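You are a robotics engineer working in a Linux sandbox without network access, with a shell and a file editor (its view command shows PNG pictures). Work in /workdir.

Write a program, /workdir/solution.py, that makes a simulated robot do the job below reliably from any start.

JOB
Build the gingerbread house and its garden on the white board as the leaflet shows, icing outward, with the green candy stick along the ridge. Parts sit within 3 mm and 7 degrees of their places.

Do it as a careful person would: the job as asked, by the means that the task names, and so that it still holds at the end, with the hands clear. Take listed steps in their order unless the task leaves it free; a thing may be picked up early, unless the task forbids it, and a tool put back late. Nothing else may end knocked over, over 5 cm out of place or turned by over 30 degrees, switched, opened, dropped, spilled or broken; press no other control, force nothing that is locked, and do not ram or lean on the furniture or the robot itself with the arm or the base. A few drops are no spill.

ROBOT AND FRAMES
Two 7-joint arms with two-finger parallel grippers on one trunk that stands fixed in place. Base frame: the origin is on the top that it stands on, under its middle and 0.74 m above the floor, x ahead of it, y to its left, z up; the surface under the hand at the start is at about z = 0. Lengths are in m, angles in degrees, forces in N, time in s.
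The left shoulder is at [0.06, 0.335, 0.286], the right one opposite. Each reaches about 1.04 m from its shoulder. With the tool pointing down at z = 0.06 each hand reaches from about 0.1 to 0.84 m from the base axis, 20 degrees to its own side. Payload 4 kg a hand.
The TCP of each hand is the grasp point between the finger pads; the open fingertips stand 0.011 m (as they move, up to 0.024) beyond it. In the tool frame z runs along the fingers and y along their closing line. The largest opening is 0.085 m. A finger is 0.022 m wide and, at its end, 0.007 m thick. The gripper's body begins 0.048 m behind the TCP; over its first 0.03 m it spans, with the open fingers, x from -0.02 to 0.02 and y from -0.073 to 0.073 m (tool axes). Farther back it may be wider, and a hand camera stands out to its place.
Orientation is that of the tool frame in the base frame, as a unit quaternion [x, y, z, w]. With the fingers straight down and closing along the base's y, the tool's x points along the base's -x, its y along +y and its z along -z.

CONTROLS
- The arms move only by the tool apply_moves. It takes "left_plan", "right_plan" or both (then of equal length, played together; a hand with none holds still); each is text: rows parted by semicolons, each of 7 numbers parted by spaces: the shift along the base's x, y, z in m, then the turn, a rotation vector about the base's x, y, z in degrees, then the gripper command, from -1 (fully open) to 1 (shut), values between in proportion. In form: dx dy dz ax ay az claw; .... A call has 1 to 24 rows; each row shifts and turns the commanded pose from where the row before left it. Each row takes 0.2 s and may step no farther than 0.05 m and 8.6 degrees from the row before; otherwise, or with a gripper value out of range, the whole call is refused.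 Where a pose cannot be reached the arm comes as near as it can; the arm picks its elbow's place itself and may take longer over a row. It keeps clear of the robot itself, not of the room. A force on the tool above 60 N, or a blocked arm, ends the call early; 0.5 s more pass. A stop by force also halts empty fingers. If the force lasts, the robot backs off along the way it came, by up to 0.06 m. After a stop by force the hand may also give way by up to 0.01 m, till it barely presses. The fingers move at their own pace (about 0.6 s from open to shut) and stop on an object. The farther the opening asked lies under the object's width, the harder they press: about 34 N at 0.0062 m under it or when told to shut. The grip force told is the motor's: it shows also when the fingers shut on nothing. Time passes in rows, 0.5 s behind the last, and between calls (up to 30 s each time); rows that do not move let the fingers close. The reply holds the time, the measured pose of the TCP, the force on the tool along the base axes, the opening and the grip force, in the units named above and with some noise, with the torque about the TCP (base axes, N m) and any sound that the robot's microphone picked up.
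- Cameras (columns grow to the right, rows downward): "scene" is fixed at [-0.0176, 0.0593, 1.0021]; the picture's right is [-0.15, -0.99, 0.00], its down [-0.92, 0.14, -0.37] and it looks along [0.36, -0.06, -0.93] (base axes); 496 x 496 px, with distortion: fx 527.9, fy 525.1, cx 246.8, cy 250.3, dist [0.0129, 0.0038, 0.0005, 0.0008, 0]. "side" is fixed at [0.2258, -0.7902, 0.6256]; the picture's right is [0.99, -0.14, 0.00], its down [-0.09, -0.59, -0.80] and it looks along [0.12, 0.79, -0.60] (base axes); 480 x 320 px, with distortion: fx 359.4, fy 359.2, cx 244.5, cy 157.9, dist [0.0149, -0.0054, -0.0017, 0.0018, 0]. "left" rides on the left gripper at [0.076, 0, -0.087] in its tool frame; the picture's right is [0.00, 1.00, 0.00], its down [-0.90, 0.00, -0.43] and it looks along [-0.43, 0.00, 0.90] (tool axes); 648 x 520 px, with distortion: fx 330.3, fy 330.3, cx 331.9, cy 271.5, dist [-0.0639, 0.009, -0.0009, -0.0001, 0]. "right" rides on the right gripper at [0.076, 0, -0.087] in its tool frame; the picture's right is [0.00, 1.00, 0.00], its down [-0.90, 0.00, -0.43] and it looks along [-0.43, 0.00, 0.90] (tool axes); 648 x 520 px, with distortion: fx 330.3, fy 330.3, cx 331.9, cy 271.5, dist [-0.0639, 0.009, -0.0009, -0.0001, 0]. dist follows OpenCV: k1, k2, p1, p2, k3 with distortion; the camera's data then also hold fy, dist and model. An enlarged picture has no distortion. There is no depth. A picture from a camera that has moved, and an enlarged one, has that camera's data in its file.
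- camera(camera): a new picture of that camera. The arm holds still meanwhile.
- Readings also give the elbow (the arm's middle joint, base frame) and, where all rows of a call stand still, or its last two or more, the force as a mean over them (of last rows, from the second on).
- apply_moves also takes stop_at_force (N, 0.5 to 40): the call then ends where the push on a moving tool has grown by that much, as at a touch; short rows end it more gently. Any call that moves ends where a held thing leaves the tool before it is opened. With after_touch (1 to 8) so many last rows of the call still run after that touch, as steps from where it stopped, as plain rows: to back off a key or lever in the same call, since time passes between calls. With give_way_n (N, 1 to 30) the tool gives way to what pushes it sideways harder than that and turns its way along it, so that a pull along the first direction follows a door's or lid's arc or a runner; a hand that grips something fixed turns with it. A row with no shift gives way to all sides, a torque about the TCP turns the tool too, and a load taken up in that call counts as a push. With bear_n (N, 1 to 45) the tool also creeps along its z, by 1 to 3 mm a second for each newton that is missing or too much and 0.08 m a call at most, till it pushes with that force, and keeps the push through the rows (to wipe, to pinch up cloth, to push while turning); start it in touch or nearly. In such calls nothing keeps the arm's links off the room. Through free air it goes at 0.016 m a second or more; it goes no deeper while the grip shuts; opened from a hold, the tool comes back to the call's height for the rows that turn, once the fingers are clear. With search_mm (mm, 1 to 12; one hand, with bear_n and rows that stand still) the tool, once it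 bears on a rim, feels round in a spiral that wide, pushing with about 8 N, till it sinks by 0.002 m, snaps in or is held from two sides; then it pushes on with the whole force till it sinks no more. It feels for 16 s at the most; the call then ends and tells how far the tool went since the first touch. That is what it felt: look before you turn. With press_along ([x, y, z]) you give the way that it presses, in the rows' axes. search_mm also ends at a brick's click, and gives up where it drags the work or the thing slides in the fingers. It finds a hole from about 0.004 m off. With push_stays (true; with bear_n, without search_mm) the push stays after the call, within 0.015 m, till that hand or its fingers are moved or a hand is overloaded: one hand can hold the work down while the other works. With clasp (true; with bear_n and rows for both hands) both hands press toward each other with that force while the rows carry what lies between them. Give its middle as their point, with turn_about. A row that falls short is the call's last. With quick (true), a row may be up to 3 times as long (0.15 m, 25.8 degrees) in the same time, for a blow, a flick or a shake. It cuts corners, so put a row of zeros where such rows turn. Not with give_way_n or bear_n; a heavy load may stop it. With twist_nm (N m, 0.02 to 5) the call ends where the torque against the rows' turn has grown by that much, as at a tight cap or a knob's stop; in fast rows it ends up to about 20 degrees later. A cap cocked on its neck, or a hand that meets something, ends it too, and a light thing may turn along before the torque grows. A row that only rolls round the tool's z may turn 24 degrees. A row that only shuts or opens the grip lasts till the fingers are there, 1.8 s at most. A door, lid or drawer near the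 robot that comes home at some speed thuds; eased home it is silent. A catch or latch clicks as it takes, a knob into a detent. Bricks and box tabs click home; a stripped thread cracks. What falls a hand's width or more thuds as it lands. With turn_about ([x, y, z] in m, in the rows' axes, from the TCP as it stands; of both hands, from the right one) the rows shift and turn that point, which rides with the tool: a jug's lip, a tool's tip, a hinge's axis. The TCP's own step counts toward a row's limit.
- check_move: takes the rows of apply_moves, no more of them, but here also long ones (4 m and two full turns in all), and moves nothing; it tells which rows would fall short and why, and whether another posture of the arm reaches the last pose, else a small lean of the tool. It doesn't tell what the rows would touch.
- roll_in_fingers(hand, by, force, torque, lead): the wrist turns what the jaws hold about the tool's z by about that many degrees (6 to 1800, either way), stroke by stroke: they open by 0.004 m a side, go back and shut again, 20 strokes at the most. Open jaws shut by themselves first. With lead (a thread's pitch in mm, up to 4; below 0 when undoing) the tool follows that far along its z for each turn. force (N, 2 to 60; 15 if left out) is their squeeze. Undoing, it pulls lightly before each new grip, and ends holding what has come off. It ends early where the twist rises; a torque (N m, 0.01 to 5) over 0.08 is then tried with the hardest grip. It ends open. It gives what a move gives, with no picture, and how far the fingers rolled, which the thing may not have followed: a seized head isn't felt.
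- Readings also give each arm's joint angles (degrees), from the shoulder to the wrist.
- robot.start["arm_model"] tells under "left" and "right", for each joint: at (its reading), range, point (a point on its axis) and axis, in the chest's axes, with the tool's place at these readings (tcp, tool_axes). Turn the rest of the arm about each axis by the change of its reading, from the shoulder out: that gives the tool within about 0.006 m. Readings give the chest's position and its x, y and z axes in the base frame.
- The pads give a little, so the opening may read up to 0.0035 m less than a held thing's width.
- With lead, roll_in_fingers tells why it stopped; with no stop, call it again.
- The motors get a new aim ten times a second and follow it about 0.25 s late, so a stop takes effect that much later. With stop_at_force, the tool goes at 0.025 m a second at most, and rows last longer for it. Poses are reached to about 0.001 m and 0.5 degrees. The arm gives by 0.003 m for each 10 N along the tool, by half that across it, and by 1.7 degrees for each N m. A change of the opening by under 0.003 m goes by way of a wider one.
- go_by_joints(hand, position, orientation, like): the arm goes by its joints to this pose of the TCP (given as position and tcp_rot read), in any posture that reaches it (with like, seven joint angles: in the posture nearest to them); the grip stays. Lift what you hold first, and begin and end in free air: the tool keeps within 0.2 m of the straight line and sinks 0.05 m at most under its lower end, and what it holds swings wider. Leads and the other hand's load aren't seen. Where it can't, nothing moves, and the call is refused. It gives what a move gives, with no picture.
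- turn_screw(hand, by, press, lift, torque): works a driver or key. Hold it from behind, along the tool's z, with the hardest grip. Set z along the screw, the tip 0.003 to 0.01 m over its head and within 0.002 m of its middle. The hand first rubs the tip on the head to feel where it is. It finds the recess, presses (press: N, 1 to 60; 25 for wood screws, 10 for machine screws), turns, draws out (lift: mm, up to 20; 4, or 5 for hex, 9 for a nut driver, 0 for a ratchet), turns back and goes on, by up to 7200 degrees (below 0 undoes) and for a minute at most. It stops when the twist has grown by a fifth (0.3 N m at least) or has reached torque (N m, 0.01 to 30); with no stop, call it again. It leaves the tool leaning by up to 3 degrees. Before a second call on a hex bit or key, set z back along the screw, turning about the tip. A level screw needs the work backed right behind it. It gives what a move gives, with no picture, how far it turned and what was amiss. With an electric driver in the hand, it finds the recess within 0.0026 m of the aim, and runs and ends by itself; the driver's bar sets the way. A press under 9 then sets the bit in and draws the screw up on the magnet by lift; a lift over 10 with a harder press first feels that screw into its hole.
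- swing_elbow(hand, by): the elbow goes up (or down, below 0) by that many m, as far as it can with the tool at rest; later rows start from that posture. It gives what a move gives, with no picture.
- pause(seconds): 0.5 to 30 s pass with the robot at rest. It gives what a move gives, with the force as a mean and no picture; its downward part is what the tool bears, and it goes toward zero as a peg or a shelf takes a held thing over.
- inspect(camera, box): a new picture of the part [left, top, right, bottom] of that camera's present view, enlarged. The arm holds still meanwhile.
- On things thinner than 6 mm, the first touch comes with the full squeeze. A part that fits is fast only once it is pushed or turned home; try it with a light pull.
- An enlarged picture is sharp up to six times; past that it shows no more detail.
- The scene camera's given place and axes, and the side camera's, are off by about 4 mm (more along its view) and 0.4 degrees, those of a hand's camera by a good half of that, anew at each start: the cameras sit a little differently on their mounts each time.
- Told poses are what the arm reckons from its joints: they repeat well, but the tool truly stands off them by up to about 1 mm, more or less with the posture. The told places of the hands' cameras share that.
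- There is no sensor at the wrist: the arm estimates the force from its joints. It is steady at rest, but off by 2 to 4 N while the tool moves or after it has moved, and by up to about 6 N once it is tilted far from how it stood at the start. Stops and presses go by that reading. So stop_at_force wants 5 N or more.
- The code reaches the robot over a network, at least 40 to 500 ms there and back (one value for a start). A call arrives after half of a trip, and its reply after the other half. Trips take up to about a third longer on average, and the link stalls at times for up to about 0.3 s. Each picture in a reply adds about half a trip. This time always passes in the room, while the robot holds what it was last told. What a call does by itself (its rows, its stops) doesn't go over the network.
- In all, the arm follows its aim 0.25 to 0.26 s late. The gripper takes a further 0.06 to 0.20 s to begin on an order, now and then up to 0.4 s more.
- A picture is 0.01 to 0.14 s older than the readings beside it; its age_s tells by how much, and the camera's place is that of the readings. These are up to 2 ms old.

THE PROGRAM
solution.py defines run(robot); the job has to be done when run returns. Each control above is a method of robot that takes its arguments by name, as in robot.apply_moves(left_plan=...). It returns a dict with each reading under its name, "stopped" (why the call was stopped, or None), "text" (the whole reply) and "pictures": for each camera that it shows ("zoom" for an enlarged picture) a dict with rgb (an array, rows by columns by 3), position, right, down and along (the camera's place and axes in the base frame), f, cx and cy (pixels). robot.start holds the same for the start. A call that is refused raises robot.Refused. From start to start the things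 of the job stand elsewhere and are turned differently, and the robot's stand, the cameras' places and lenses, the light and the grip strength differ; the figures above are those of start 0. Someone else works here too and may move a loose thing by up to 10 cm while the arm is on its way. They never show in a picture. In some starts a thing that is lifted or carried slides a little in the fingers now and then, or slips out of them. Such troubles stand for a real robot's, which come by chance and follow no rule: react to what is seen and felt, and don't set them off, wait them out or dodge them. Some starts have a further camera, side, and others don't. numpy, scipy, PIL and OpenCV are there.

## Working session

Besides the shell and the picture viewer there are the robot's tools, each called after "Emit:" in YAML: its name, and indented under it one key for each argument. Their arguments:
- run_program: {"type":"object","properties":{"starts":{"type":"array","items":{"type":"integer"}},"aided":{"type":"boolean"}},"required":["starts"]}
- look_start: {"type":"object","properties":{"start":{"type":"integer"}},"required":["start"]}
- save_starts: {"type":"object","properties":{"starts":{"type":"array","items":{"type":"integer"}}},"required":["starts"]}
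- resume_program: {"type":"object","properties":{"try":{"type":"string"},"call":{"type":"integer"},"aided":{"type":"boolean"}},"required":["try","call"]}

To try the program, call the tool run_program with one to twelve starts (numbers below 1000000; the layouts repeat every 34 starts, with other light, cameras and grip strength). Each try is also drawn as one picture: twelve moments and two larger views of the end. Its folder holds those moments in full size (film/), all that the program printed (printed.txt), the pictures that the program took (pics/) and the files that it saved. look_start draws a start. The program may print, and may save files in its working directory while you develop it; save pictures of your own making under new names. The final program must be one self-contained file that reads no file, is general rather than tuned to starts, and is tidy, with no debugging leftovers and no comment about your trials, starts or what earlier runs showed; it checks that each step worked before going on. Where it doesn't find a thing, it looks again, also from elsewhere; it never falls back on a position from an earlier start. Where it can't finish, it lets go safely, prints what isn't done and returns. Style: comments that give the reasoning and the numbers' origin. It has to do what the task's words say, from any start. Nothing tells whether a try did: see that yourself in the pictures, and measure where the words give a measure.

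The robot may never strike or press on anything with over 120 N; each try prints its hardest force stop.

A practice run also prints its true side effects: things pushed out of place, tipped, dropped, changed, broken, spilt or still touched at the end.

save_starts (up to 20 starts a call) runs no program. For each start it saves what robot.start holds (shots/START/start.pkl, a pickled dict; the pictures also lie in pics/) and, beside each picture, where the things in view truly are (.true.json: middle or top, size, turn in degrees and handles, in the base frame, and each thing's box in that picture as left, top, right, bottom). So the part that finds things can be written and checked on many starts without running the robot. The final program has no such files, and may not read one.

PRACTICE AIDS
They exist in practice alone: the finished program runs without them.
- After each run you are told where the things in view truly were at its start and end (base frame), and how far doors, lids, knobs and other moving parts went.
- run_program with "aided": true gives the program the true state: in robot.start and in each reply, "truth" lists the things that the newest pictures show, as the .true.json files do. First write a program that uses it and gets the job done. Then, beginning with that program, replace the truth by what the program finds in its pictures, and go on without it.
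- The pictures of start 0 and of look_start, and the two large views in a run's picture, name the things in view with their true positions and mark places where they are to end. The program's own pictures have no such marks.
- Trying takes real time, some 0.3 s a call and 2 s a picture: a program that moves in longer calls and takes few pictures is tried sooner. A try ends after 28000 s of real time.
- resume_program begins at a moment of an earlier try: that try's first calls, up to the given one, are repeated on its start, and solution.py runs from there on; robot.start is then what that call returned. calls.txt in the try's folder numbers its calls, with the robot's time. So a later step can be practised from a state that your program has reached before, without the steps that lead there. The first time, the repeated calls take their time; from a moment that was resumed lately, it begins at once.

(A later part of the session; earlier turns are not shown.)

```bash
cd /workdir && cat src/f_search.py src/g_kit.py src/h_plan.py
```

```text
# ---------------------------------------------------------------- finding things without knowing where they are

class Search:
    """Sorts a picture's pixels by colour, and tries poses of a thing against that."""

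    def __init__(self, view, hiding):
        """hiding: spheres (centre, radius) that stand for the robot; nothing is known of what they cover."""
        self.view = view
        logs = np.log(cv2.GaussianBlur(view.rgb, (0, 0), 0.7) + 8)
        cloth = (logs[..., 1] - logs[..., 0] > 0.05) & (logs[..., 1] - logs[..., 2] > 0.07)
        # Colours count relative to the green table, which takes exposure and colour cast out.
        logs -= np.median(logs[cloth], 0) if cloth.sum() > 500 else np.log(vec(*COLOURS["table"]) + 8)
        red, yellow, light = logs[..., 0] - logs[..., 1], logs[..., 1] - logs[..., 2], logs.mean(2)
        classes = {"table": (red < 0.08) & (np.abs(yellow) < 0.12),
                   "white": (red > 0.07) & (red < 0.3) & (yellow < 0.03) & (light > 0.2),
                   "brown": (red > 0.27) & (yellow > 0.06) & (yellow < 0.6),
                   "ginger": (red > 0.46) & (yellow > 0.06) & (yellow < 0.6),
                   "yellow": (red < 0.5) & (red > 0.12) & (yellow > 0.6)}
        # Print, icing and slots leave gaps in a thing's colour; close those of up to 20 mm.
        gap = cv2.getStructuringElement(cv2.MORPH_ELLIPSE, (int(10 * view.f / view.T[2, 3]) * 2 + 1,) * 2)
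        for name in ("white", "brown", "ginger"):
            closed = cv2.morphologyEx(classes[name].astype(np.uint8), cv2.MORPH_CLOSE, gap) > 0
            classes[name] = closed & ~classes["table"]
        classes["white or brown"] = classes["white"] | classes["brown"]
        known = np.ones(light.shape, np.uint8)
        known[[0, -1]] = known[:, [0, -1]] = 0
        for centre, radius in hiding:
            seen = apply(inv(view.T), centre)
            if seen[2] > radius:
                cv2.circle(known, view.pixels(seen).astype(int), int(view.f * radius / seen[2]), 0, -1)
        self.maps = {name: (2 * mask.astype(np.float32) - 1) * known for name, mask in classes.items()}

    def at(self, name, points):
        """1 where the points have this colour, -1 where they have another, 0 where they aren't seen."""
        pixels = np.clip(np.round(self.view.project(points)), 0, self.view.size - 1).astype(int)
        return self.maps[name][pixels[..., 1], pixels[..., 0]]

    def scores(self, probes, places):
        """How well each place (x, y, yaw) fits the probes: sets of points with a colour and a weight."""
        c, s = np.cos(np.radians(places[:, 2:])), np.sin(np.radians(places[:, 2:]))
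        total = 0
        for (x, y, z), name, weight in ((points.T, name, weight) for points, name, weight in probes):
            points = np.stack([places[:, :1] + c * x - s * y, places[:, 1:2] + s * x + c * y, z + 0 * c], -1)
            # Points outside the thing can only count against it; else a half hidden thing slides into view.
            total = total + weight * self.at(name, points).clip(-(weight > 0), 1).mean(1)
        return total

    def best(self, probes, pitch, count, allowed=None):
        """The best few places on the table, each well apart from the better ones or turned from them."""
        points, name, _ = probes[0]
        spots = grid(np.arange(-200, 1100, pitch), np.arange(-900, 900, pitch), [0])
        spots = spots[self.at(name, spots + (0, 0, points[:, 2].mean())) >= 0]
        places = (spots[:, None] + grid([0], [0], np.arange(0, 360, 10))).reshape(-1, 3)
        places = places if allowed is None else places[allowed(places)]
        if not len(places):
            return []
        scores = np.concatenate([self.scores(probes, p) for p in np.array_split(places, len(places) // 3000 + 1)])
        found = []
        while len(found) < count and len(places):
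            place = places[scores.argmax()]
            far = ((np.linalg.norm(places[:, :2] - place[:2], axis=1) > 3 * pitch)
                   | (np.cos(np.radians(places[:, 2] - place[2])) < 0.7))
            places, scores = places[far], scores[far]
            for size in (0.4, 0.15):
                tries = place + size * grid(*[range(-2, 3)] * 3) * (pitch, pitch, 10)
                values = self.scores(probes, tries)
                place = tries[values >= values.max() - 0.01].mean(0)
            found.append((values.max(), place))
        return found

    def blobs(self, name):
        """Middles and areas (pixels) of the patches of a colour, the largest first."""
        _, _, stats, middles = cv2.connectedComponentsWithStats((self.maps[name] > 0).astype(np.uint8))
        return sorted(zip(middles[1:], stats[1:, cv2.CC_STAT_AREA]), key=lambda blob: -blob[1])


def grid(*values):
    return np.array(list(itertools.product(*values)), float)


def rectangle_probes(half_x, half_y, T, table_z):
    """Points all over a rectangle, and points just outside it at table_z."""
    inner = grid(np.linspace(5 - half_x, half_x - 5, 7), np.linspace(5 - half_y, half_y - 5, 7), [0])
    ring = grid(np.linspace(-1, 1, 9), np.linspace(-1, 1, 9), [0])
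    ring = ring[np.abs(ring).max(1) == 1] * (half_x + 12, half_y + 12, 0) + (0, 0, table_z)
    return apply(T, inner), apply(T, ring)


def probes_for(thing, parts):
    """What a thing looks like to the search, with the parts that stand on it."""
    if thing.kind == "leaflet":
        inner, ring = rectangle_probes(210, 148.5, turn(x=60) @ shift(y=148.5), 0)
        return [(inner, "white", 1.0), (ring, "white", -0.7)]
    top = shift(z=REST_HEIGHT[thing.kind])
    inner, ring = rectangle_probes(*thing.shape.corners.max(0)[:2], top, -10)
    colour = "brown" if thing.kind != "board" else "white or brown" if parts else "white"
    probes = [(inner, colour, 1.0), (ring, colour, -0.7)]
    plates = [apply(top @ p.local, p.shape.middle + 0.8 * (p.shape.corners[::7] - p.shape.middle))
              for p in parts if p.kind in ("wall", "door gable", "window gable", "roof", "door", "fence")]
    return probes + [(np.concatenate(plates), "ginger", 0.6)] if plates else probes
# ---------------------------------------------------------------- where the parts go, and how they can be held

class Seat:
    """A place for a part on a base: its poses there (more than one if it is symmetric), the way that
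    it goes in, and for how many mm it is guided on that way."""

    def __init__(self, name, kind, poses, depth, way=(0, 0, -1), drop=0.0):
        self.name, self.kind, self.poses, self.depth = name, kind, poses, depth
        self.way, self.drop = vec(*way), drop


def spun(T, count):
    return [T @ turn(z=360 * k / count) for k in range(count)]


HOUSE = shift(-25, 25)  # the middle of the house on the board
HOLE_DEPTH = 15


def roof_seat(name, yaw):
    # The lugs are centred 54 mm down the slope, and the holes 36.7 mm over the roof's lower edge.
    slope = HOUSE @ turn(z=yaw) @ SLOPE
    lying = pose(vec((0, 0, -1), (1, 0, 0), (0, -1, 0)), (54 + 36.7, 0, PLATE))
    return Seat(name, "roof", [slope @ lying], 10, -slope[:3, 2])


# The leaflet's steps in their order, in the board's frame; the front of the house looks along -y.
STEPS = [
    [Seat("left wall", "wall", [flat(-65, 25, -90)], 10), Seat("right wall", "wall", [flat(15, 25, 90)], 10)],
    [Seat("window gable", "window gable", [flat(-25, 70, 180)], 59),
     Seat("door gable", "door gable", [flat(-25, -20, 0)], 59)],
    [Seat("door", "door", [flat(-25, -30, 0)], 10)],
    [Seat("tabbed tree half", "tabbed tree", spun(shift(86, 35), 2), 10)],
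    [Seat("pointed tree half", "pointed tree", spun(flat(86, 35, 90), 2), 62)],
    [roof_seat("left roof", 180), roof_seat("right roof", 0)],
    [Seat("candy stick", "stick", [HOUSE @ flat(0, 0, yaw, 111.5) @ turn(y=-90) @ shift(z=-65) for yaw in (90, -90)], 2, drop=4.5)],
    [Seat("left fence", "fence", spun(shift(-79, -82), 2), 10), Seat("right fence", "fence", spun(shift(29, -82), 2), 10)],
    [Seat("left cane", "cane", [flat(-55, -58, 180, -HOLE_DEPTH)], HOLE_DEPTH),
     Seat("right cane", "cane", [flat(5, -58, 0, -HOLE_DEPTH)], HOLE_DEPTH),
     Seat("lollipop", "lollipop", spun(shift(95, -60, -HOLE_DEPTH), 12), HOLE_DEPTH)],
]


class Grasp:
    """The tool's pose in a part's frame, the part's width there, and how much less it is liked than the best."""

    def __init__(self, T, width, cost):
        self.T, self.width, self.cost = T, width, cost

    def opening(self, picking):
        return min(self.width + (11 if picking else 6), 85)


def grasps(middle, closing, angle, width, cost, beyond=10):
    """Fingers closing along the part's x or y, leaning by angle from its z, with their tips this far
    beyond middle. The camera can be on either side."""
    lean = turn(y=angle) if closing == "y" else turn(x=angle) @ turn(z=90)
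    T = shift(*middle) @ lean @ DOWN @ shift(z=beyond - finger_tip(width))
    return [Grasp(T @ turn(z=yaw), width, cost) for yaw in (0, 180)]


def fan(middle, closing, angles, width, cost=0.0, beyond=10):
    """Upright is best: the arm reaches that most easily, and the pads then square the part's weight."""
    return [g for a in angles for g in grasps(middle, closing, a, width, cost + abs(a) / 50, beyond)]


def kit_grasps():
    leans, thick = (0, 15, -15, 30, -30, 45, -45, 60, -60), 2 * PLATE
    gables = fan((0, 0, 85), "y", leans, thick)
    for side in (1, -1):
        gables += fan((15 * side, 0, 72), "y", (30 * side, 45 * side, 60 * side), thick, 0.2)
    # The second roof can only be held where it overhangs a gable, with the lower finger clear of the first roof.
    roofs = fan((0, 0, 76), "y", leans, thick)
    for side, x, z, angle in itertools.product((1, -1), (58, 61), (45, 55, 65), (30, 40, 50, 60, 75)):
        roofs += grasps((side * x, 0, z), "y", side * angle, thick, 0.2 + angle / 50 + (x - 58) / 10 + (65 - z) / 100, 0)
    # No finger fits between the door and its gable, so the door goes in held by its two side edges.
    doors = fan((0, 0, 33), "y", leans, thick)
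    for angle, z in itertools.product((12, 20, 30, 45), (14, 20)):
        # The pads' nearest corners end 2.2 mm before the gable.
        doors += grasps((0, 4.5 - 11 * np.cos(np.radians(angle)), z), "x", angle, 32, abs(angle - 20) / 50 + z / 100, 0)
    # The fingers must not reach the roofs beside the stick: their lowest corner is 5 mm under its axis.
    sticks = []
    for angle in (35, 45, 55, 70, 90):
        c, s = np.cos(np.radians(angle)), np.sin(np.radians(angle))
        sticks += grasps((0, 0, 78), "y", angle, 11, abs(angle - 50) / 40, (5 - 11 * c) / s)
    return {
        # Off its middle, a wall leaves room for the knuckles beside the peak of the gable behind it.
        "wall": [g for x in (0, 26, -26) for g in fan((x, 0, 49), "y", leans, thick, abs(x) / 80)],
        "door gable": gables, "window gable": gables, "roof": roofs, "door": doors, "stick": sticks,
        "fence": fan((0, 0, 22), "y", leans, thick),
        "tabbed tree": fan((0, 0, 48), "y", leans, thick),
        # The fingers come down onto the other half, which is 62 mm high.
        "pointed tree": (fan((0, 0, 64), "y", (0,), thick, 0, 0) + fan((0, 0, 65.5), "y", (15, -15), thick, 0.2, 0)
                         + fan((0, 0, 67.5), "y", (30, -30), thick, 0.4, 0)),
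        "cane": (fan((11, 0, 71), "y", leans, 8) + fan((0, 0, 55), "y", (-45, -60, -75), 8)
                 + fan((12.5, 0, 64), "x", (15, -15, 30, -30, 45, -45), 33, 0.5, 8)),
        "lollipop": (fan((0, 0, 67), "y", (30, 45, 60, 75, 90), 26, 0, 5)
                     + fan((0, 0, 67), "y", (120, 135, 150), 26, 0, 5)),
    }


GRASPS = kit_grasps()
# ---------------------------------------------------------------- planning

HAND_CAMERA = vec(76, 0, -87)
BACK = 60  # the fingers come in, and leave, straight along their own axis over this distance


class Arm:
    """What is known of one arm: its model, its last readings and what it holds."""

    def __init__(self, name, start):
        chest = pose(np.array(start["chest axes"]).T, 1000 * np.array(start["chest position"]))
        self.name, self.chain, self.load = name, Chain(start["arm_model"][name], chest), None
        self.mount_error, self.calibrated = np.eye(4), False
        self.read(start)
        x, y, z = self.chain.shoulder
        self.column = [span((x, y, 0), (x, y, z), 55), span((x, y, z), (x, y, z), 72)]
        # Parked, the hand hangs on the far side of its shoulder, above everything on the table.
        out = flat(x, y, 100 * np.sign(y)) @ shift(280, 0, 450)
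        postures, _ = self.chain.postures(np.array([out @ turn(z=a) @ DOWN for a in range(0, 360, 10)]), (0,))
        self.parked = postures[np.abs(postures[:, [0, 2, 4, 6]]).sum(1).argmin()]

    def read(self, reply):
        def value(key):
            return np.array(reply[f"{self.name}_{key}"], float)
        self.T = pose(Rotation.from_quat(value("tcp_rot")).as_matrix(), 1000 * value("position"))
        self.q, self.width, self.force = value("joint angles"), 1000 * float(value("gripper_width")), value("ft_force")

    def body(self, q, width, load=None):
        """The solids of the gripper, its load and the two long links, and their poses in each posture."""
        T, points, axes = self.chain.forward(q)
        hand = gripper_boxes(width) + (load.boxes(load.local) if load else [])
        links = [span((0, -20, -self.chain.upper + 170), (0, 20, 0), 60), span((0, -12, 0), (0, 12, self.chain.fore), 55)]
        solids = Solids(hand + links)
        elbows = np.tile(np.eye(4), (len(T), 2, 1, 1))
        along = unit(np.diff(points[:, [1, 3, 5]], axis=1))
        hinge = np.broadcast_to(axes[:, 3:4], along.shape)
        elbows[..., :3, :] = np.stack([np.cross(hinge, along), hinge, along, np.broadcast_to(points[:, 3:4], along.shape)], 3)
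        return solids, np.concatenate([T[:, None] @ solids.T[:-2], elbows @ solids.T[-2:]], 1)

    def boxes(self, q):
        """The arm as the other one has to see it; the robot itself keeps some 20 mm between the two."""
        solids, frames = self.body(q, self.width, self.load)
        return list(zip(frames[0], solids.half, solids.radius + 20))

    def spheres(self):
        """Balls along the arm, to tell where it hides the table from a camera."""
        points = self.chain.forward(self.q)[1][0]
        joints = [points[1] * (1, 1, 0), points[1], points[3], points[5], apply(self.T, vec(0, 0, -40))]
        return [(centre, 62) for a, b in zip(joints, joints[1:]) for centre in np.linspace(a, b, 14)]

    def gaps(self, q, fixed, width, load=None):
        solids, frames = self.body(q, width, load)
        return solids.gaps(frames, fixed)

    def strain(self, q):
        """A cost for postures near a joint's limit, with the wrist straight or behind the post, or the elbow low."""
        _, points, _ = self.chain.forward(q)
        hinge = unit(np.cross(points[:, 3] - points[:, 1], points[:, 5] - points[:, 1]))
        twisted = (np.abs(q[:, [0, 2, 4]]).max(1) - 110).clip(0) / 30 + (60 - points[:, 5, 0]).clip(0) / 100
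        return ((20 - self.chain.slack(q)).clip(0) ** 2 / 100 + (25 - np.abs(q[:, 5])).clip(0) / 12
                + hinge[:, 2] ** 2 + twisted)


def travel(a, b):
    """A cost for going from posture a to posture b."""
    return (np.abs(a - b) * (1, 1, 1, 1, 1, 1, 0.5)).max(-1) / 250


class Stop:
    """A way for one arm to pick a part up or to put it down, with the postures before and after."""

    def __init__(self, arm, grasp, T, cost, before, after):
        self.arm, self.grasp, self.T, self.cost, self.before, self.after = arm, grasp, T, cost, before, after


class Room:
    """The two arms, the things on the table and the parts of the kit."""

    def __init__(self, start):
        self.arms = [Arm(name, start) for name in HANDS]
        self.things, self.parts = {}, []

    def other(self, arm):
        return self.arms[arm is self.arms[0]]

    def on(self, base):
        return [part for part in self.parts if part.base is base]

    def furniture(self, without=None):
        things = [t for t in list(self.things.values()) + self.parts if t is not without and t.base not in self.arms]
        return [TABLE] + POST + self.arms[0].column + self.arms[1].column + [b for t in things for b in t.boxes()]

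    def stops(self, arms, part, poses, way, depth, picking, choices):
        """All ways to take a part from these poses, or to bring it there, with one of the grasps in choices."""
        furniture = self.furniture(part)
        fixed, found = Solids(furniture), []
        outs = [shift(*-way * d) for d in np.linspace(0, depth + 15, 4)]
        backs = [shift(z=-d) for d in (0, 6, 15, 30, BACK)]
        pairs = list(itertools.product(choices, poses))
        tools = np.array([T @ grasp.T for grasp, T in pairs])
        gaps = np.empty(len(pairs))
        for width in {grasp.width for grasp in choices}:
            these = np.flatnonzero([grasp.width == width for grasp, _ in pairs])
            sweeps = ((width, outs @ tools[these, None]), (pairs[these[0]][0].opening(picking), tools[these, None] @ backs))
            each = [(Solids(gripper_boxes(w)), T.reshape(-1, 1, 4, 4)) for w, T in sweeps]
            gaps[these] = np.hstack([s.gaps(T @ s.T, fixed, 6.0).reshape(len(these), -1) for s, T in each]).min(1)
        free = np.flatnonzero(gaps > 0.5)
        for arm in arms if len(free) else ():
            q, index = arm.chain.postures(tools[free])
            if not len(q):
                continue
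            order = np.lexsort((arm.strain(q), index))
            easiest = order[np.arange(len(order)) - np.searchsorted(index[order], index[order]) < 3]
            index = free[index[easiest]]
            q, fine = arm.chain.refine(q[easiest], tools[index])
            (out, fine_out), (back, fine_back) = (arm.chain.refine(q, T, 5) for T in
                                                  (outs[-1] @ tools[index], tools[index] @ backs[-1]))
            ends = (back, q, out)
            costs = np.max([arm.strain(e) for e in ends], 0) + (4 - gaps[index]).clip(0) ** 2 / 8
            fine &= fine_out & fine_back & (np.min([arm.chain.slack(e) for e in ends], 0) > 5) & (costs < 5)
            # The gripper was tried above; here it is the links' turn, and the other arm's.
            others = Solids(self.other(arm).boxes(self.other(arm).parked))
            for e in ends:
                if fine.any():
                    solids, frames = arm.body(e[fine], 20)
                    links = Solids(list(zip(solids.T, solids.half, solids.radius))[-2:])
                    fine[fine] = np.minimum(links.gaps(frames[:, -2:], fixed), solids.gaps(frames, others)) > 0
            found += [Stop(arm, *pairs[index[k]], costs[k], *((back[k], out[k]) if picking else (out[k], back[k])))
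                      for k in np.flatnonzero(fine)]
        return found

    def picks(self, part, choices=None):
        poses = [part.T]
        if part.kind in ("stick", "lollipop"):
            poses = spun(part.T, 12) if abs(part.T[2, 2]) > 0.7 else [level(part.T)]
        depth = max(REST_HEIGHT.get(part.base.kind, 0) - apply(part.T, part.shape.corners)[:, 2].min(), 0) if part.base else 0
        return self.stops(self.arms, part, poses, vec(0, 0, -1), depth + 10, True, choices or GRASPS[part.kind])

    def placings(self, arms, part, seat, base, choices):
        poses = [base.T @ shift(*-seat.drop * seat.way) @ T for T in seat.poses]
        return self.stops(arms, part, poses, base.T[:3, :3] @ seat.way, seat.depth, False, choices)

    def transfers(self, picks, placings):
        """Pairs of a pick and a placing by the same arm with the same grasp, the best first, with their costs."""
        groups, found = {}, []
        for stop in placings:
            groups.setdefault((stop.arm, stop.grasp), []).append(stop)
        groups = {key: (stops, np.array([s.cost for s in stops]), np.array([s.before for s in stops]))
                  for key, stops in groups.items()}
        for pick in picks:
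            if (pick.arm, pick.grasp) in groups:
                stops, costs, befores = groups[pick.arm, pick.grasp]
                costs = costs + travel(pick.after, befores) + pick.cost + pick.grasp.cost + travel(pick.arm.q, pick.before)
                found.append((costs.min(), pick, stops[costs.argmin()]))
        return sorted(found, key=lambda item: item[0])

    def route(self, arm, start, goal, width, load, boxes):
        """Postures to pass, in straight lines of the joints, on a way from start to goal between the boxes."""
        fixed, ends = Solids(boxes), np.array([start, goal])
        tools = arm.chain.forward(ends)[0]
        end_gaps = arm.gaps(ends, fixed, width, load)

        def free(a, b):
            q = np.linspace(a, b, int(np.abs(a - b).max() / 1.5) + 3)
            # 20 mm of room on the way; less close to an end that has less itself.
            distances = np.linalg.norm(arm.chain.forward(q)[0][:, None, :3, 3] - tools[:, :3, 3], axis=2)
            needed = np.minimum((end_gaps - 1 + 0.1 * distances).min(1), 20)
            return (arm.gaps(q, fixed, width, load) >= needed).all()

        lifts = [shift(z=z) @ shift(*(-back * T[:3, 2])) @ T for T in tools
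                 for z, back in ((50, 0), (110, 0), (180, 0), (0, 60), (80, 60))]
        q, good = arm.chain.refine(np.repeat(ends, 5, 0), np.array(lifts), 8)
        nodes, random = np.vstack([ends, q[good & (arm.chain.slack(q) > 3)]]), np.random.default_rng(0)
        blocked, passed = set(), set()
        for spread in (0, 20, 40, 60, 90):
            if spread:
                more = ends[0] + random.random((60, 1)) * (ends[1] - ends[0]) + random.normal(0, spread, (60, 7)) * 0.6
                more = more[arm.chain.slack(more) > 5]
                nodes = np.vstack([nodes, more[arm.gaps(more, fixed, width, load) > 20]]) if len(more) else nodes
            lengths = np.abs(nodes[:, None] - nodes).max(2) + np.linalg.norm(nodes[:, None] - nodes, axis=2) + 10
            for edge in blocked:
                lengths[edge] = lengths[edge[::-1]] = 0
            for _ in range(150):
                before = dijkstra(lengths, indices=1, return_predecessors=True)[1]
                if before[0] < 0:
                    break
                path = [0]
                while path[-1] != 1:
                    path.append(before[path[-1]])
                for edge in zip(path, path[1:]):
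                    if edge not in passed and not free(*nodes[list(edge)]):
                        blocked.add(edge)
                        lengths[edge] = lengths[edge[::-1]] = 0
                        break
                    passed.add(edge)
                else:
                    return nodes[path]
        raise Failed(f"no free way for the {arm.name} arm")

    def passable(self, part, pick, placing):
        """Whether there are free ways to the pick and from there to the placing, with the other arm parked."""
        arm, other = pick.arm, self.other(pick.arm)
        held, parked = Thing(part.kind, inv(pick.grasp.T)), other.boxes(other.parked)
        try:
            self.route(arm, arm.q, pick.before, pick.grasp.opening(True), None, self.furniture() + parked)
            self.route(arm, pick.after, placing.before, pick.grasp.width, held, self.furniture(part) + parked)
        except Failed:
            return False
        return True

    def viewpoints(self, arm, target, distance, tilts=(0, 15, 30)):
        """Postures from which the hand's camera sees the target past the fingers, the easiest first."""
        back = shift(*-(HAND_CAMERA + distance * unit(vec(-0.25, 0, 1))))
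        tools = np.array([flat(*target[:2], yaw, target[2]) @ turn(y=tilt) @ DOWN @ back
                          for yaw in range(0, 360, 20) for tilt in tilts])
        q, index = arm.chain.postures(tools, (0, 30, -30))
        q, fine = arm.chain.refine(q, tools[index])
        other = self.other(arm)
        fine &= arm.gaps(q, Solids(self.furniture() + other.boxes(other.parked)), 85, arm.load) > 25
        q = q[fine & (arm.chain.slack(q) > 8)]
        return q[np.argsort(arm.strain(q) + travel(arm.q, q))]


def level(T):
    """The same lying round part, rolled about its axis so that its x points upward."""
    y = unit(np.cross(T[:3, 2], (0, 0, 1)))
    return pose(np.c_[np.cross(y, T[:3, 2]), y, T[:3, 2]], T[:3, 3])
```

```bash
cd /workdir && cat src/i_hands.py src/j_job.py
```

```text
# ---------------------------------------------------------------- moving and looking

class Hands:
    """The robot's controls, with the room's model kept up to date."""

    def __init__(self, robot):
        self.robot, self.room = robot, Room(robot.start)
        self.claws = {arm: -1.0 for arm in self.room.arms}
        self.scene_shift = np.eye(4)

    def call(self, control, **arguments):
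        reply = getattr(self.robot, control)(**arguments)
        for arm in self.room.arms:
            if arm.name + "_position" in reply:
                arm.read(reply)
        return reply

    def plan(self, arm, poses):
        rows = [np.r_[step(a, b) * (0.001, 0.001, 0.001, 1, 1, 1), self.claws[arm]] for a, b in zip(poses, poses[1:])]
        return {arm.name + "_plan": ";".join(" ".join(f"{value:.5f}" for value in row) for row in rows)}

    def play(self, arm, poses, **options):
        """Goes through the poses, a row each; tells why it stopped, if it did."""
        for k in range(0, len(poses) - 1, 24):
            stopped = self.call("apply_moves", **self.plan(arm, poses[k:k + 25]), **options)["stopped"]
            if stopped:
                return stopped
        return None

    def slide(self, arm, *targets, pace=20.0, **options):
        """Goes in straight lines, pace mm a row. Steps count from the measured pose, so errors don't add up."""
        poses = [arm.T]
        for target in targets:
            start, (distance, angle) = poses[-1], apart(poses[-1], target)
            count = int(max(distance / pace, angle / 5)) + 1
            poses += [moved(start, step(start, target) * (k + 1) / count) for k in range(count)]
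        return self.play(arm, poses, **options)

    def settle(self, arm, target):
        """Takes out what is left of the distance to a pose nearby."""
        for _ in range(2):
            distance, angle = apart(arm.T, target)
            if distance < 0.25 and angle < 0.15:
                return
            self.slide(arm, target)
        if apart(arm.T, target)[0] > 1.0 or apart(arm.T, target)[1] > 0.7:
            raise Failed(f"the {arm.name} arm doesn't reach its pose")

    def fingers(self, arm, opening):
        self.claws[arm] = 1 - 2 * opening / 85
        self.play(arm, [arm.T, arm.T])

    def reaches(self, arm, poses):
        """Asks the robot whether it can follow these poses from where it is."""
        chosen = np.unique(np.linspace(0, len(poses) - 1, 25).round().astype(int))
        return not self.robot.check_move(**self.plan(arm, [poses[k] for k in chosen])).get(f"{arm.name} hand would fall short")

    def by_joints(self, arm, goal):
        """In pieces of at most 50 degrees, so that the tool stays near the way that was found free."""
        for q in np.linspace(arm.q, goal, int(np.abs(goal - arm.q).max() / 50) + 2)[1:]:
            T = arm.chain.forward(q)[0][0]
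            try:
                reply = self.call("go_by_joints", hand=arm.name, position=(T[:3, 3] / 1000).tolist(),
                                  orientation=Rotation.from_matrix(T[:3, :3]).as_quat().tolist(), like=q.tolist())
            except self.robot.Refused as refusal:
                raise Failed(f"the {arm.name} arm refused its way: {refusal}")
            if reply["stopped"]:
                raise Failed(f"the {arm.name} arm was stopped: {reply['stopped']}")

    def travel(self, arm, goal, opening=None, boxes=None):
        """Takes the arm to a posture on a free way, after parking the other one."""
        other = self.room.other(arm)
        if goal is not arm.parked:
            self.park(other)
        width = arm.width if opening is None else max(opening, arm.width) if arm.width < 40 else opening
        if opening is not None and opening < arm.width - 20:
            self.fingers(arm, opening)
        elif opening is not None:
            self.claws[arm] = 1 - 2 * opening / 85
        way = self.room.route(arm, arm.q, goal, width, arm.load, (boxes or self.room.furniture()) + other.boxes(other.q))

        # Rows are much faster than go_by_joints. Each leg starts and ends slowly, so no corner is cut.
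        postures = [arm.q]
        for a, b in zip(way, way[1:]):
            tools = arm.chain.forward(np.linspace(a, b, 21))[0]
            distance, angle = 20 * np.max([apart(*pair) for pair in zip(tools, tools[1:])], 0)
            count = int(1.3 * max(distance / 48, angle / 8.2)) + 2
            part = np.arange(1, count + 1) / count
            postures += list(a + (part - 0.28 * np.sin(2 * np.pi * part) / (2 * np.pi))[:, None] * (b - a))
        poses = list(arm.chain.forward(np.array(postures))[0])
        if self.reaches(arm, poses):
            stopped = self.play(arm, poses)
            if stopped:
                raise Failed(f"the {arm.name} arm was stopped: {stopped}")
        else:
            self.play(arm, [arm.T, arm.T])
            for q in way[1:]:
                self.by_joints(arm, q)
        if apart(arm.T, poses[-1])[0] > 8 or apart(arm.T, poses[-1])[1] > 3:
            raise Failed(f"the {arm.name} arm fell short")

    def park(self, arm, boxes=None):
        if apart(arm.T, arm.chain.forward(arm.parked)[0][0])[0] > 20:
            self.travel(arm, arm.parked, boxes=boxes)

    def look(self, source, box=None):
        """A picture from an arm's camera or from a named one; enlarged, if a box is given."""
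        name = source if isinstance(source, str) else source.name
        reply = self.call("camera", camera=name) if box is None else self.call("inspect", camera=name, box=box)
        view = View(reply["pictures"][name if box is None else "zoom"])
        view.camera, view.arm = name, None if isinstance(source, str) else source
        if view.arm:
            view.T = view.T @ view.arm.mount_error
            view.tool, view.width = view.arm.T, view.arm.width
        elif name == "scene":
            view.T = self.scene_shift @ view.T
        return view

    def closer(self, view, centre, radius):
        """An enlarged picture, by the same camera, of a ball of this radius."""
        seen = apply(inv(view.T), centre)
        half = np.minimum(view.f * radius / seen[2] * view.size / view.size[1], view.size / 2)
        middle = np.clip(view.pixels(seen), half, view.size - half)
        return self.look(view.arm or view.camera, [int(value) for value in np.r_[middle - half, middle + half]])

    def fit(self, views, loose, widths, calibrate=None):
        """Fits things to the views and leaves them where they fit best.

        loose lists a thing, a frame on its base, and how far it may shift along and turn about that
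        frame's axes (sigmas). With calibrate, that arm's camera is fitted too, by its finger pads.
        """
        things = [thing for thing, _, _ in loose]
        everything = list(self.room.things.values()) + self.room.parts
        tracked = things + [t for t in everything if t.base in things and t not in things]
        rest = [t for t in everything if t not in tracked]
        before = [thing.local for thing in things]
        grippers = [(finger_pads(v.width), finger_bodies(v.width)) if v.arm else () for v in views]

        def scene(x, k):
            for i, (thing, frame, _) in enumerate(loose):
                thing.local = frame @ small(x[6 * i:6 * i + 6]) @ inv(frame) @ before[i]
            seen = inv(views[k].T @ small(x[-6:]) if calibrate else views[k].T)
            gripper = [(shape, seen @ views[k].tool) for shape in grippers[k]]
            return [(t.shape, seen @ t.T) for t in tracked] + gripper + [(t.shape, seen @ t.T) for t in rest]

        # A hand's camera sits about 2 mm and 0.25 degrees off its told place.
        sigma = np.concatenate([s for _, _, s in loose] + [(2, 2, 2, 0.3, 0.3, 0.3)] * bool(calibrate))
        fit = Fit(views, scene, len(tracked) + bool(calibrate), np.maximum(sigma, 1e-3), widths)
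        scene(fit.x, 0)
        fit.of = {thing: fit.support(k) for k, thing in enumerate(tracked)}
        if calibrate:
            calibrate.mount_error = calibrate.mount_error @ small(fit.x[-6:])
        return fit
# ---------------------------------------------------------------- the job

def standing(thing, spread):
    """A thing on the table, for fit: it may be off by spread mm. The arm errs by 0.5 mm and 0.1 degrees."""
    return thing, thing.local, (spread, spread, 0.6, 0.1, 0.1, spread / 4)


def slotted(part):
    """A part in a slot or hole: 0.5 mm of play lets it shift and lean a little."""
    lean = 2.0 if part.kind in ("cane", "stick", "lollipop") else 0.05
    return part, part.local, (0.3, 0.3, 0.1, max(lean, 0.7), lean, 5.0 if part.kind == "cane" else 0.5)


def gripped(part):
    """A part between the pads: it can only slide along them and turn about their closing line."""
    return part, shift(z=15), (1.0, 0.15, 1.0, 0.15, 1.5, 3.0 if abs(part.local[1, 0]) > 0.7 else 0.15)


class Job(Hands):

    # ------------------------------------------------------------ finding the things

    def search(self, view):
        pole = [(vec(-15 - 0.14 * z, 0, z), 70 if z < 120 else 25) for z in range(40, 700, 15)]
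        return Search(view, pole + [s for arm in self.room.arms if arm is not view.arm for s in arm.spheres()])

    def candidates(self, search, thing):
        """Poses in which the thing fits the picture, with their merits, the best first."""
        view, found = search.view, []

        def faces_camera(places):
            yaw = np.radians(places[:, 2])
            normals = np.c_[0.866 * np.sin(yaw), -0.866 * np.cos(yaw), np.full(len(yaw), 0.5)]
            return (unit(view.T[:3, 3] - places * (1, 1, 0)) * normals).sum(1) > 0.45

        leaflet = thing.kind == "leaflet"
        probes = probes_for(thing, self.room.on(thing))
        for score, place in search.best(probes, 30 if leaflet else 20, 5, faces_camera if leaflet else None):
            thing.put(flat(*place, REST_HEIGHT[thing.kind]))
            fit = self.fit([view], [standing(thing, 20)], (8, 4, 2, 1))
            found.append((score + (0.5 if leaflet else 2) * fit.support()[0], thing.T))
        return sorted(found, key=lambda item: -item[0])

    def survey(self):
        room = self.room
        rise = {arm: max(380 - arm.T[2, 3], 0) for arm in room.arms}
        plans = [self.plan(arm, [shift(z=z) @ arm.T for z in np.linspace(0, rise[arm], 6)]) for arm in room.arms]
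        self.call("apply_moves", **plans[0], **plans[1])
        # Nothing is known of the table yet, except that the leaflet is the highest thing on it.
        unknown = room.furniture() + [span((-200, -900, 0), (1100, 900, 270))]
        for arm in room.arms:
            self.park(arm, unknown)

        view = self.look("scene")
        self.overview = search = self.search(view)
        away = flat(5000, 0, 0)
        for kind in ("board", "large rack", "small rack", "leaflet"):
            room.things[kind] = thing = Thing(kind, away)
            room.parts += [Thing(part, T, thing) for part, T in RACK_PLACES.get(kind, [])]
        found = {}
        for kind, thing in room.things.items():
            found[kind] = self.candidates(search, thing)
            thing.put(away)
        best = max((sum(merit for merit, _ in choice), k, choice) for k, choice in enumerate(itertools.product(*found.values()))
                   if all(apart(a[1], b[1])[0] > 130 for a, b in itertools.combinations(choice, 2)))[2]
        for thing, (_, T) in zip(room.things.values(), best):
            thing.put(T)
        print("found", [round(m, 2) for m, _ in best])

        # A rack looks much the same from both ends; an enlarged picture tells them apart.
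        for kind in ("large rack", "small rack"):
            rack, tries = room.things[kind], []
            close = self.closer(view, rack.T[:3, 3], 190)
            for T in spun(rack.T, 2):
                rack.put(T)
                tries.append((self.fit([close], [standing(rack, 10)], (5, 2.5, 1.2, 0.7)).support()[0], rack.T))
            rack.put(max(tries, key=lambda item: item[0])[1])
            print(kind, [round(m, 2) for m, _ in tries])

        board, racks = room.things["board"], [room.things["large rack"], room.things["small rack"]]
        if sum(np.linalg.norm(a.chain.shoulder - r.T[:3, 3]) - np.linalg.norm(a.chain.shoulder - o.T[:3, 3])
               for a, r, o in zip(room.arms, racks, racks[::-1])) > 0:
            racks.reverse()
        pairs = sorted(zip(room.arms, racks), key=lambda pair: pair[1].kind == "large rack")
        for arm, rack in pairs:
            seen_at = board.T
            views = [self.visit(arm, thing.T[:3, 3], 300) for thing in (board, rack)]
            fit = self.fit(views, [standing(board, 10), standing(rack, 10)], (8, 4, 2, 1, 0.6), calibrate=arm)
            print("calibrated", arm.name, fit.x[-6:].round(2), np.round([fit.of[board][0], fit.of[rack][0]], 2))
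            if arm is pairs[0][0]:
                # The scene camera's error is much the same for all that it saw.
                self.scene_shift = shift(*(board.T - seen_at)[:2, 3])
                for thing in room.things.values():
                    if thing not in (board, rack):
                        thing.put(self.scene_shift @ thing.T)
        view.T = self.scene_shift @ view.T
        self.lollipop = Thing("lollipop", away)
        room.parts.append(self.lollipop)
        self.find_lollipop(view)

    def visit(self, arm, target, distance):
        """A picture of the target from the arm's camera."""
        for q in self.room.viewpoints(arm, target, distance)[:4]:
            try:
                self.travel(arm, q)
                return self.look(arm)
            except Failed as trouble:
                print(trouble)
        raise Failed(f"the {arm.name} arm finds no place to look from")

    def find_lollipop(self, view):
        """Finds the yellow head, on the table or on a rack, and then the white stick that leaves it."""
        part, search = self.lollipop, self.search(view)
        for pixel, area in search.blobs("yellow")[:3]:
            base = next((t for t in self.room.things.values() if t.kind != "leaflet" and
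                         (np.abs(apply(inv(t.T), view.on_level(pixel, t.T[2, 3] + 13))[:2]) < t.shape.corners.max(0)[:2]).all()), None)
            head = view.on_level(pixel, 13 + (base.T[2, 3] if base else 0))
            if not 0.1 < area / (np.pi * (13 * view.f / apply(inv(view.T), head)[2]) ** 2) < 1.6:
                continue
            if view.f / apply(inv(view.T), head)[2] < 1:
                return self.find_lollipop(self.closer(view, head, 110))
            poses = [shift(*head) @ turn(z=yaw) @ turn(y=-tilt) @ shift(z=-67)
                     for tilt in (81, 180) for yaw in range(0, 360, 3)]
            stick = grid([0], [0], range(2, 50, 3))
            along = np.array([apply(T, stick) for T in poses])
            sideways = unit(np.cross(along[:, -1] - along[:, 0], along[:, 0] - view.T[:3, 3]))[:, None]
            light = [np.log(view.colours(view.project(along + d * sideways))[..., 2] + 8) for d in (0, -6, 6)]
            ridge = (light[0] - np.maximum(light[1], light[2])).clip(-0.1, 0.3).mean(1)
            part.put(poses[ridge.argmax()])
            fit = self.fit([view], [(part, shift(*head), (3, 3, 1, 2, 2, 3))], (3, 1.5, 0.8, 0.5))
            print("lollipop", head.round(), ridge.max().round(2), part.T[:3, 2].round(2), fit.x.round(1), np.round(fit.of[part], 2))
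            if fit.of[part][0] > 0.5:
                return True
        return False

    # ------------------------------------------------------------ one part from one place to another

    def choose(self, part, seat):
        """The pick and the placing to do next, and the seat and base that the placing is for."""
        room, board = self.room, self.room.things["board"]
        picks = room.picks(part)
        placings = room.placings(room.arms, part, seat, board, GRASPS[part.kind])
        options = [(cost, pick, placing, seat, board) for cost, pick, placing in room.transfers(picks, placings)]
        for cost, *option in options[:8]:
            if room.passable(part, *option[:2]):
                print("plan", seat.name, option[0].arm.name, round(cost, 2), option[0].grasp.T[:3, 2].round(2))
                return option
        raise Failed("no arm can take it to its place")

    def pick(self, part, stop):
        arm, grasp = stop.arm, stop.grasp
        on_part = inv(part.T) @ stop.T @ grasp.T
        self.travel(arm, stop.before, grasp.opening(True))
        planned = part.T @ on_part
        view = self.look(arm)
        if part.base:
            fit = self.fit([view], [standing(part.base, 2), slotted(part)], (2.5, 1.2, 0.7, 0.5))
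            print(" pre", fit.x.round(1), np.round(fit.of[part.base], 2), np.round(fit.of[part], 2))
        elif not self.find_lollipop(view):
            raise Failed("it isn't where it was")
        target = part.T @ on_part
        if part.base is None:
            target = level(part.T) @ grasp.T
        if apart(planned, target)[0] > 6 or apart(planned, target)[1] > 6:
            raise Failed("it has moved")
        stopped = self.slide(arm, target @ shift(z=8 - BACK), target, pace=5, stop_at_force=10)
        if stopped:
            self.slide(arm, arm.T @ shift(z=-BACK))
            raise Failed(f"the fingers met something: {stopped}")
        self.settle(arm, target)
        self.fingers(arm, 0)
        print(" grip", round(arm.width, 1), arm.force)
        if not grasp.width - 3.5 < arm.width < grasp.width + 2:
            self.fingers(arm, grasp.opening(True))
            self.slide(arm, arm.T @ shift(z=-BACK))
            raise Failed(f"the fingers closed to {arm.width:.1f} mm")
        # The pads square the part and centre it.
        slip = step(on_part, inv(part.T) @ arm.T)
        held = inv(arm.T) @ part.T
        error = step(inv(on_part), held)
        part.local = small((error[0], 0, error[2], 0, error[4], 0)) @ inv(on_part)
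        part.local = moved(inv(on_part), error * (1, 0, 1, 0, 1, 0))
        part.base, arm.load = arm, part
        lifted = shift(z=arm.chain.forward(stop.after)[0][0][2, 3] - arm.T[2, 3]) @ arm.T
        stopped = self.slide(arm, lifted, pace=5, stop_at_force=20)
        if stopped:
            raise Failed(f"lifting stopped: {stopped}")
        before = part.local
        fit = self.fit([self.look(arm)], [gripped(part)], (2, 1, 0.6, 0.4))
        print(" held", fit.x.round(2), np.round(fit.of[part], 2))
        part.local = before

    def place(self, part, stop, seat, base):
        arm, grasp = stop.arm, stop.grasp
        on_base = inv(base.T) @ shift(*seat.drop * base.T[:3, :3] @ seat.way) @ stop.T
        self.travel(arm, stop.before)
        before = part.local
        fit = self.fit([self.look(arm)], [standing(base, 2), gripped(part)], (2.5, 1.2, 0.7, 0.5))
        print(" hover", fit.x.round(2), np.round(fit.of[base], 2), np.round(fit.of[part], 2))
        part.local = before
        way = base.T[:3, :3] @ seat.way

        def over(height):
            return shift(*-height * way) @ base.T @ on_base @ inv(part.local)

        start = over(seat.depth + seat.drop + 3)
        self.slide(arm, start, pace=8)
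        self.settle(arm, start)
        rest = arm.force
        stopped = self.slide(arm, over(seat.drop or -3), pace=2.5 if seat.depth < 30 else 4, stop_at_force=7)
        left = step(arm.T, over(0))
        print(" in", stopped and stopped[:40], "left", round(left[:3] @ way, 1), left.round(1), (arm.force - rest).round(1))
        self.fingers(arm, grasp.opening(False))
        arm.load, part.base, part.local = None, base, on_base
        self.slide(arm, arm.T @ shift(z=-10), arm.T @ shift(z=-BACK), pace=12)
        fit = self.fit([self.look(arm)], [standing(base, 1), (part, part.local, (1, 1, 2, 2, 2, 2))], (2.5, 1.2, 0.7, 0.5))
        print(" after", fit.x.round(1), np.round(fit.of[base], 2), np.round(fit.of[part], 2))
        part.local = on_base

    def install(self, seat):
        board = self.room.things["board"]
        part = next(p for p in self.room.parts if p.kind == seat.kind and p.base is not board)
        for _ in range(3):
            try:
                pick, placing, where, base = self.choose(part, seat)
                self.pick(part, pick)
                return self.place(part, placing, where, base)
            except Failed as trouble:
                print(f"{seat.name}: {trouble}")
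                if part.base in self.room.arms:
                    raise


def run(robot):
    job = Job(robot)
    job.survey()
    for seats in STEPS:
        for seat in seats:
            job.install(seat)
    for arm in job.room.arms:
        job.park(arm)
```

```bash
cd /workdir && cat runs/009_start2/printed.txt | cut -c1-220; tail -n 16 runs/009_start2/log.txt | cut -c1-900
```

```text
   6    24 f0 found [np.float64(3.0), np.float64(2.69), np.float64(2.93), np.float64(1.42)]
   7    24 f2 large rack [np.float64(0.88), np.float64(0.79)]
   8    24 f4 small rack [np.float64(0.89), np.float64(0.54)]
  13    42 f5 calibrated right [ 2.06 -0.25  3.75  0.37 -0.36  0.23] [0.92 1.  ]
  20    66 f6 calibrated left [-1.63  1.44 -6.97 -0.03  0.22 -0.59] [0.93 1.  ]
  21    66 f7 lollipop [ 343. -328.   13.] 0.3 [0.6  0.79 0.12] [ 0.2 -0.1 -0.2 -1.3  1.9 -0.9] [  1.   251.11]
  21    66 f7 plan left wall left 1.8 [ 0.71  0.   -0.71]
  25    77 f8  pre [ 0.2  0.7 -0.2  0.1  0.2  0.1 -0.  -0.2  0.   0.1 -0.  -0.1] [  1.   321.23] [  1.   227.71]
  29    84 f8  grip 6.5 [-2.5  0.1  2.3]
  31    86 f9  held [-0.21  0.04 -0.45  0.03 -0.75 -0.01] [  1.  146.1]
  34    98 f10  hover [ 0.23 -0.72  0.15  0.11  0.42 -0.06 -0.29 -0.27 -0.06 -0.1   0.19 -0.23] [  0.98 927.34] [  1.  143.2]
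  38   104 f10  in stopped in row 7 (left hand): the force  left 0.5 [ 0.3  0.4 -0.5  0.   0.3  0. ] [-0.9  1.  -0.2]
  41   108 f11  after [ 0.1 -1.4 -0.2  0.2  0.1  0.2 -0.7 -0.6 -0.3  0.  -0.2 -0.1] [   0.97 1240.65] [  1.   232.15]
  41   108 f11 plan right wall left 1.65 [ 0.5   0.   -0.87]
  44   120 f12  pre [ 0.5  0.2  0.2  0.   0.1  0.  -0.1 -0.2 -0.   0.1 -0.  -0. ] [  1.   497.77] [  0.96 264.53]
  48   127 f12  grip 6.0 [-0.9  0.7  1.2]
  50   129 f13  held [-0.27 -0.16 -0.08  0.06 -0.13 -0.16] [  1.   152.28]
  52   135 f14  hover [-0.78  2.79  0.34 -0.35 -0.29  0.12  0.01  0.11 -0.21 -0.06 -0.29 -0.09] [  1.   821.64] [  0.98 156.2 ]
  56   141 f14  in stopped in row 7 (left hand): the force  left 0.1 [-0.2  0.1 -0.1 -0.2 -0.2 -0.3] [-1.  -0.4  1.5]
  59   144 f15  after [-0.1 -0.1 -0.5 -0.1 -0.1 -0.1  0.5  0.  -0.2  0.1 -0.2  0.5] [   1.   1186.32] [  1.   271.88]
  59   144 f15 plan window gable right 1.14 [-0.26  0.   -0.97]
  66   170 f16  pre [ 0.4  0.2 -0.2 -0.   0.1 -0.5  0.2 -0.2  0.  -0.2  0.   0.1] [  1.   559.75] [  0.72 265.65]
  70   177 f16  grip 6.5 [-1.6 -0.8  2.6]
  72   180 f17  held [ 0.02  0.02 -0.77 -0.01 -0.37  0.01] [  0.23 189.47]
  74   186 f18  hover [-0.24  0.39 -0.25  0.35 -0.   -0.39  0.31 -0.1  -0.32  0.05 -0.53 -0.02] [   1.   1198.59] [  1. 171.]
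  78   194 f18  in stopped in row 17 (right hand): the forc left 0.5 [-0.7 -0.8 -0.5  0.   0.3 -0.4] [-2.5  0.8  0.8]
  81   197 f19  after [ 0.2 -0.2 -0.4  0.1 -0.   0.  -0.1 -0.   1.  -0.4 -0.6  0.2] [   1.   1281.07] [  1.   204.24]
  81   197 f19 plan door gable right 0.84 [-0.26  0.   -0.97]
  83   202 f20  pre [ 0.3  0.  -0.1 -0.1  0.  -0.   0.2 -0.2  0.  -0.2  0.   0. ] [  1.   518.52] [  0.72 278.27]
  87   209 f20  grip 6.0 [-0.8 -1.9  1.7]
  89   212 f21  held [ 0.17  0.27 -0.97 -0.13 -0.31  0.17] [  0.51 171.87]
  92   220 f22  hover [-1.65  0.97  0.23 -0.21  0.23 -0.13  1.75 -0.07 -0.18  0.01  1.52  0.01] [  0.98 799.53] [  0.21 170.49]
  95   224 f22 door gable: the right arm doesn't reach its pose
Traceback (most recent call last):
  File "solution.py", line 1507, in run
    job.install(seat)
    ~~~~~~~~~~~^^^^^^
  File "solution.py", line 1495, in install
    return self.place(part, placing, where, base)
           ~~~~~~~~~~^^^^^^^^^^^^^^^^^^^^^^^^^^^^
  File "solution.py", line 1476, in place
    self.settle(arm, start)
    ~~~~~~~~~~~^^^^^^^^^^^^
  File "solution.py", line 1160, in settle
    raise Failed(f"the {arm.name} arm doesn't reach its pose")
<run_path>.Failed: the right arm doesn't reach its pose
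left_torque: [-0.15, -0.14, 0.2]
left_gripper_width: 0.0127
left_grasp_force: 0.1
left_joint angles: [-58.9, -6.5, 35.2, 85.4, 4.0, 99.8, -5.3]
left_elbow: [0.0321, 0.2957, 0.7041]
right_position: [0.3138, 0.0362, 0.1805]
right_tcp_rot: [0.845, -0.518, 0.112, 0.067]
right_ft_force: [-1.5, -2.8, -1.2]
right_torque: [0.28, -0.2, 0.19]
right_gripper_width: 0.006
right_grasp_force: 22.8
right_joint angles: [68.4, 31.5, 7.6, 90.3, 9.1, 67.2, -128.9]
right_elbow: [0.1461, -0.127, 0.6441]
right joints allow a turn about the tool's z of: [100.0, -350.0]
chest position: [0.0001, -0.0, 0.2859]
chest axes: [[1.0, 0.0, 0.0], [0.0, 1.0, 0.0], [0.0, 0.0, 1.0]]
```

```bash
cd /workdir && grep -nE "^(9[0-5]|7[3-8]) " -A1 runs/009_start2/log.txt | cut -c1-420; grep -nE "^(92|93|94|95) " -A22 runs/009_start2/log.txt | grep -E "right_(position|tcp_rot|ft_force|torque|joint)"
```

```text
1188:73 apply_moves {'right_plan': '-0.00143 -0.00368 0.01724 0.00176 -0.00329 -0.02416 1.00000;-0.00248 -0.00578 0.02382 0.00016 0.00055 -0.00004 1.00000;-0.00212 -0.00462 0.01695 -0.00192 0.00274 0.02421 1.00000;-0.00380 -0.01314 0.00342 -1.06871 -0.65181 3.89555 1.00000;-0.00343 -0.01469 0.00323 -1.10975 -0.57730 3.
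1189- -> clock: 185.8
--
1209:74 camera {'camera': 'right'}
1210- -> taken
1211:75 apply_moves {'right_plan': '-0.00038 0.00025 -0.00630 -0.40710 -0.06438 -0.14462 1.00000;-0.00038 0.00025 -0.00630 -0.40710 -0.06438 -0.14462 1.00000'}
1212- -> clock: 187.5
--
1232:76 apply_moves {'right_plan': '0.00083 0.00040 -0.00011 -0.07614 0.33458 0.07528 1.00000'}
1233- -> clock: 188.5
--
1253:77 apply_moves {'right_plan': '-0.00027 -0.00010 0.00029 0.30127 -0.16450 0.09320 1.00000'}
1254- -> clock: 189.5
--
1274:78 apply_moves {'right_plan': '-0.00004 0.00000 -0.00381 0.01203 -0.00617 0.00623 1.00000;-0.00004 0.00000 -0.00381 0.01203 -0.00617 0.00623 1.00000;-0.00004 0.00000 -0.00381 0.01203 -0.00617 0.00623 1.00000;-0.00004 0.00000 -0.00381 0.01203 -0.00617 0.00623 1.00000;-0.00004 0.00000 -0.00381 0.01203 -0.00617 0.006
1275- -> clock: 193.9
--
1474:90 apply_moves {'right_plan': '0.00111 0.00183 0.01719 -0.02189 -0.14124 -0.04307 1.00000;0.00082 0.00140 0.02374 -0.01755 -0.10493 -0.03871 1.00000;-0.00003 0.00000 0.02785 -0.00094 0.00357 -0.00667 1.00000;-0.00084 -0.00139 0.02387 0.01705 0.10684 0.03512 1.00000;-0.00107 -0.00183 0.01735 0.02336 0.13575 0.05332
1475- -> clock: 218.0
--
1495:91 apply_moves {'right_plan': '0.00030 -0.01447 -0.00183 -0.24717 -0.53567 -5.12136 1.00000;-0.00001 -0.01356 -0.00164 -0.23888 -0.53880 -4.78007 1.00000;-0.00028 -0.01281 -0.00148 -0.23405 -0.54018 -4.50023 1.00000;-0.00052 -0.01228 -0.00136 -0.23381 -0.54532 -4.30390 1.00000;-0.00076 -0.01202 -0.00128 -0.23947 -
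1496- -> clock: 219.8
--
1516:92 camera {'camera': 'right'}
1517- -> taken
1518:93 apply_moves {'right_plan': '-0.00008 -0.00046 -0.00569 0.01997 0.14144 -0.29874 1.00000;-0.00008 -0.00046 -0.00569 0.01997 0.14144 -0.29874 1.00000'}
1519- -> clock: 221.6
--
1539:94 apply_moves {'right_plan': '-0.00085 0.00018 0.00023 -0.07951 -0.39187 0.24695 1.00000'}
1540- -> clock: 222.6
--
1560:95 apply_moves {'right_plan': '-0.00015 -0.00092 0.00013 -0.17627 -0.33222 0.23443 1.00000'}
1561- -> clock: 223.6
1528-right_position: [0.3153, 0.0366, 0.1795]
1529-right_tcp_rot: [0.843, -0.522, 0.106, 0.07]
1530-right_ft_force: [-2.6, -1.5, 1.5]
1531-right_torque: [0.09, -0.28, 0.4]
1534-right_joint angles: [67.7, 31.8, 7.5, 89.8, 8.5, 67.5, -128.5]
1549-right_position: [0.3146, 0.0377, 0.1796]
1550-right_tcp_rot: [0.843, -0.522, 0.106, 0.069]
1551-right_ft_force: [-1.6, -2.2, 1.5]
1552-right_torque: [0.31, -0.13, 0.28]
1555-right_joint angles: [67.8, 31.9, 7.5, 89.7, 8.4, 67.5, -128.6]
1570-right_position: [0.3138, 0.0362, 0.1805]
1571-right_tcp_rot: [0.845, -0.518, 0.112, 0.067]
1572-right_ft_force: [-1.5, -2.8, -1.2]
1573-right_torque: [0.28, -0.2, 0.19]
1576-right_joint angles: [68.4, 31.5, 7.6, 90.3, 9.1, 67.2, -128.9]
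```

```bash
cd /workdir && cat mont.py; python -c "
import cv2,numpy as np
ims=[cv2.imread(f'runs/009_start2/fits/{n:03d}.jpg') for n in (17,21,22,14)]
ims=[cv2.resize(i,None,fx=.8,fy=.8,interpolation=cv2.INTER_AREA) for i in ims]
cv2.imwrite('v/a.png',np.vstack([np.hstack(ims[:2]),np.hstack(ims[2:])]))"
```

```text
import sys,cv2,numpy as np
def mont(files,cols,out,scale=1):
    ims=[cv2.imread(f) if isinstance(f,str) else f for f in files]
    ims=[cv2.resize(i,None,fx=scale,fy=scale,interpolation=cv2.INTER_AREA if scale<1 else cv2.INTER_CUBIC) for i in ims]
    h=max(i.shape[0] for i in ims);w=max(i.shape[1] for i in ims)
    rows=(len(ims)+cols-1)//cols
    M=np.zeros((rows*h,cols*w,3),np.uint8)
    for k,i in enumerate(ims):
        M[k//cols*h:k//cols*h+i.shape[0],k%cols*w:k%cols*w+i.shape[1]]=i
    cv2.imwrite(out,M)
if __name__=='__main__':
    mont(sys.argv[4:],int(sys.argv[2]),sys.argv[1],float(sys.argv[3]))
```

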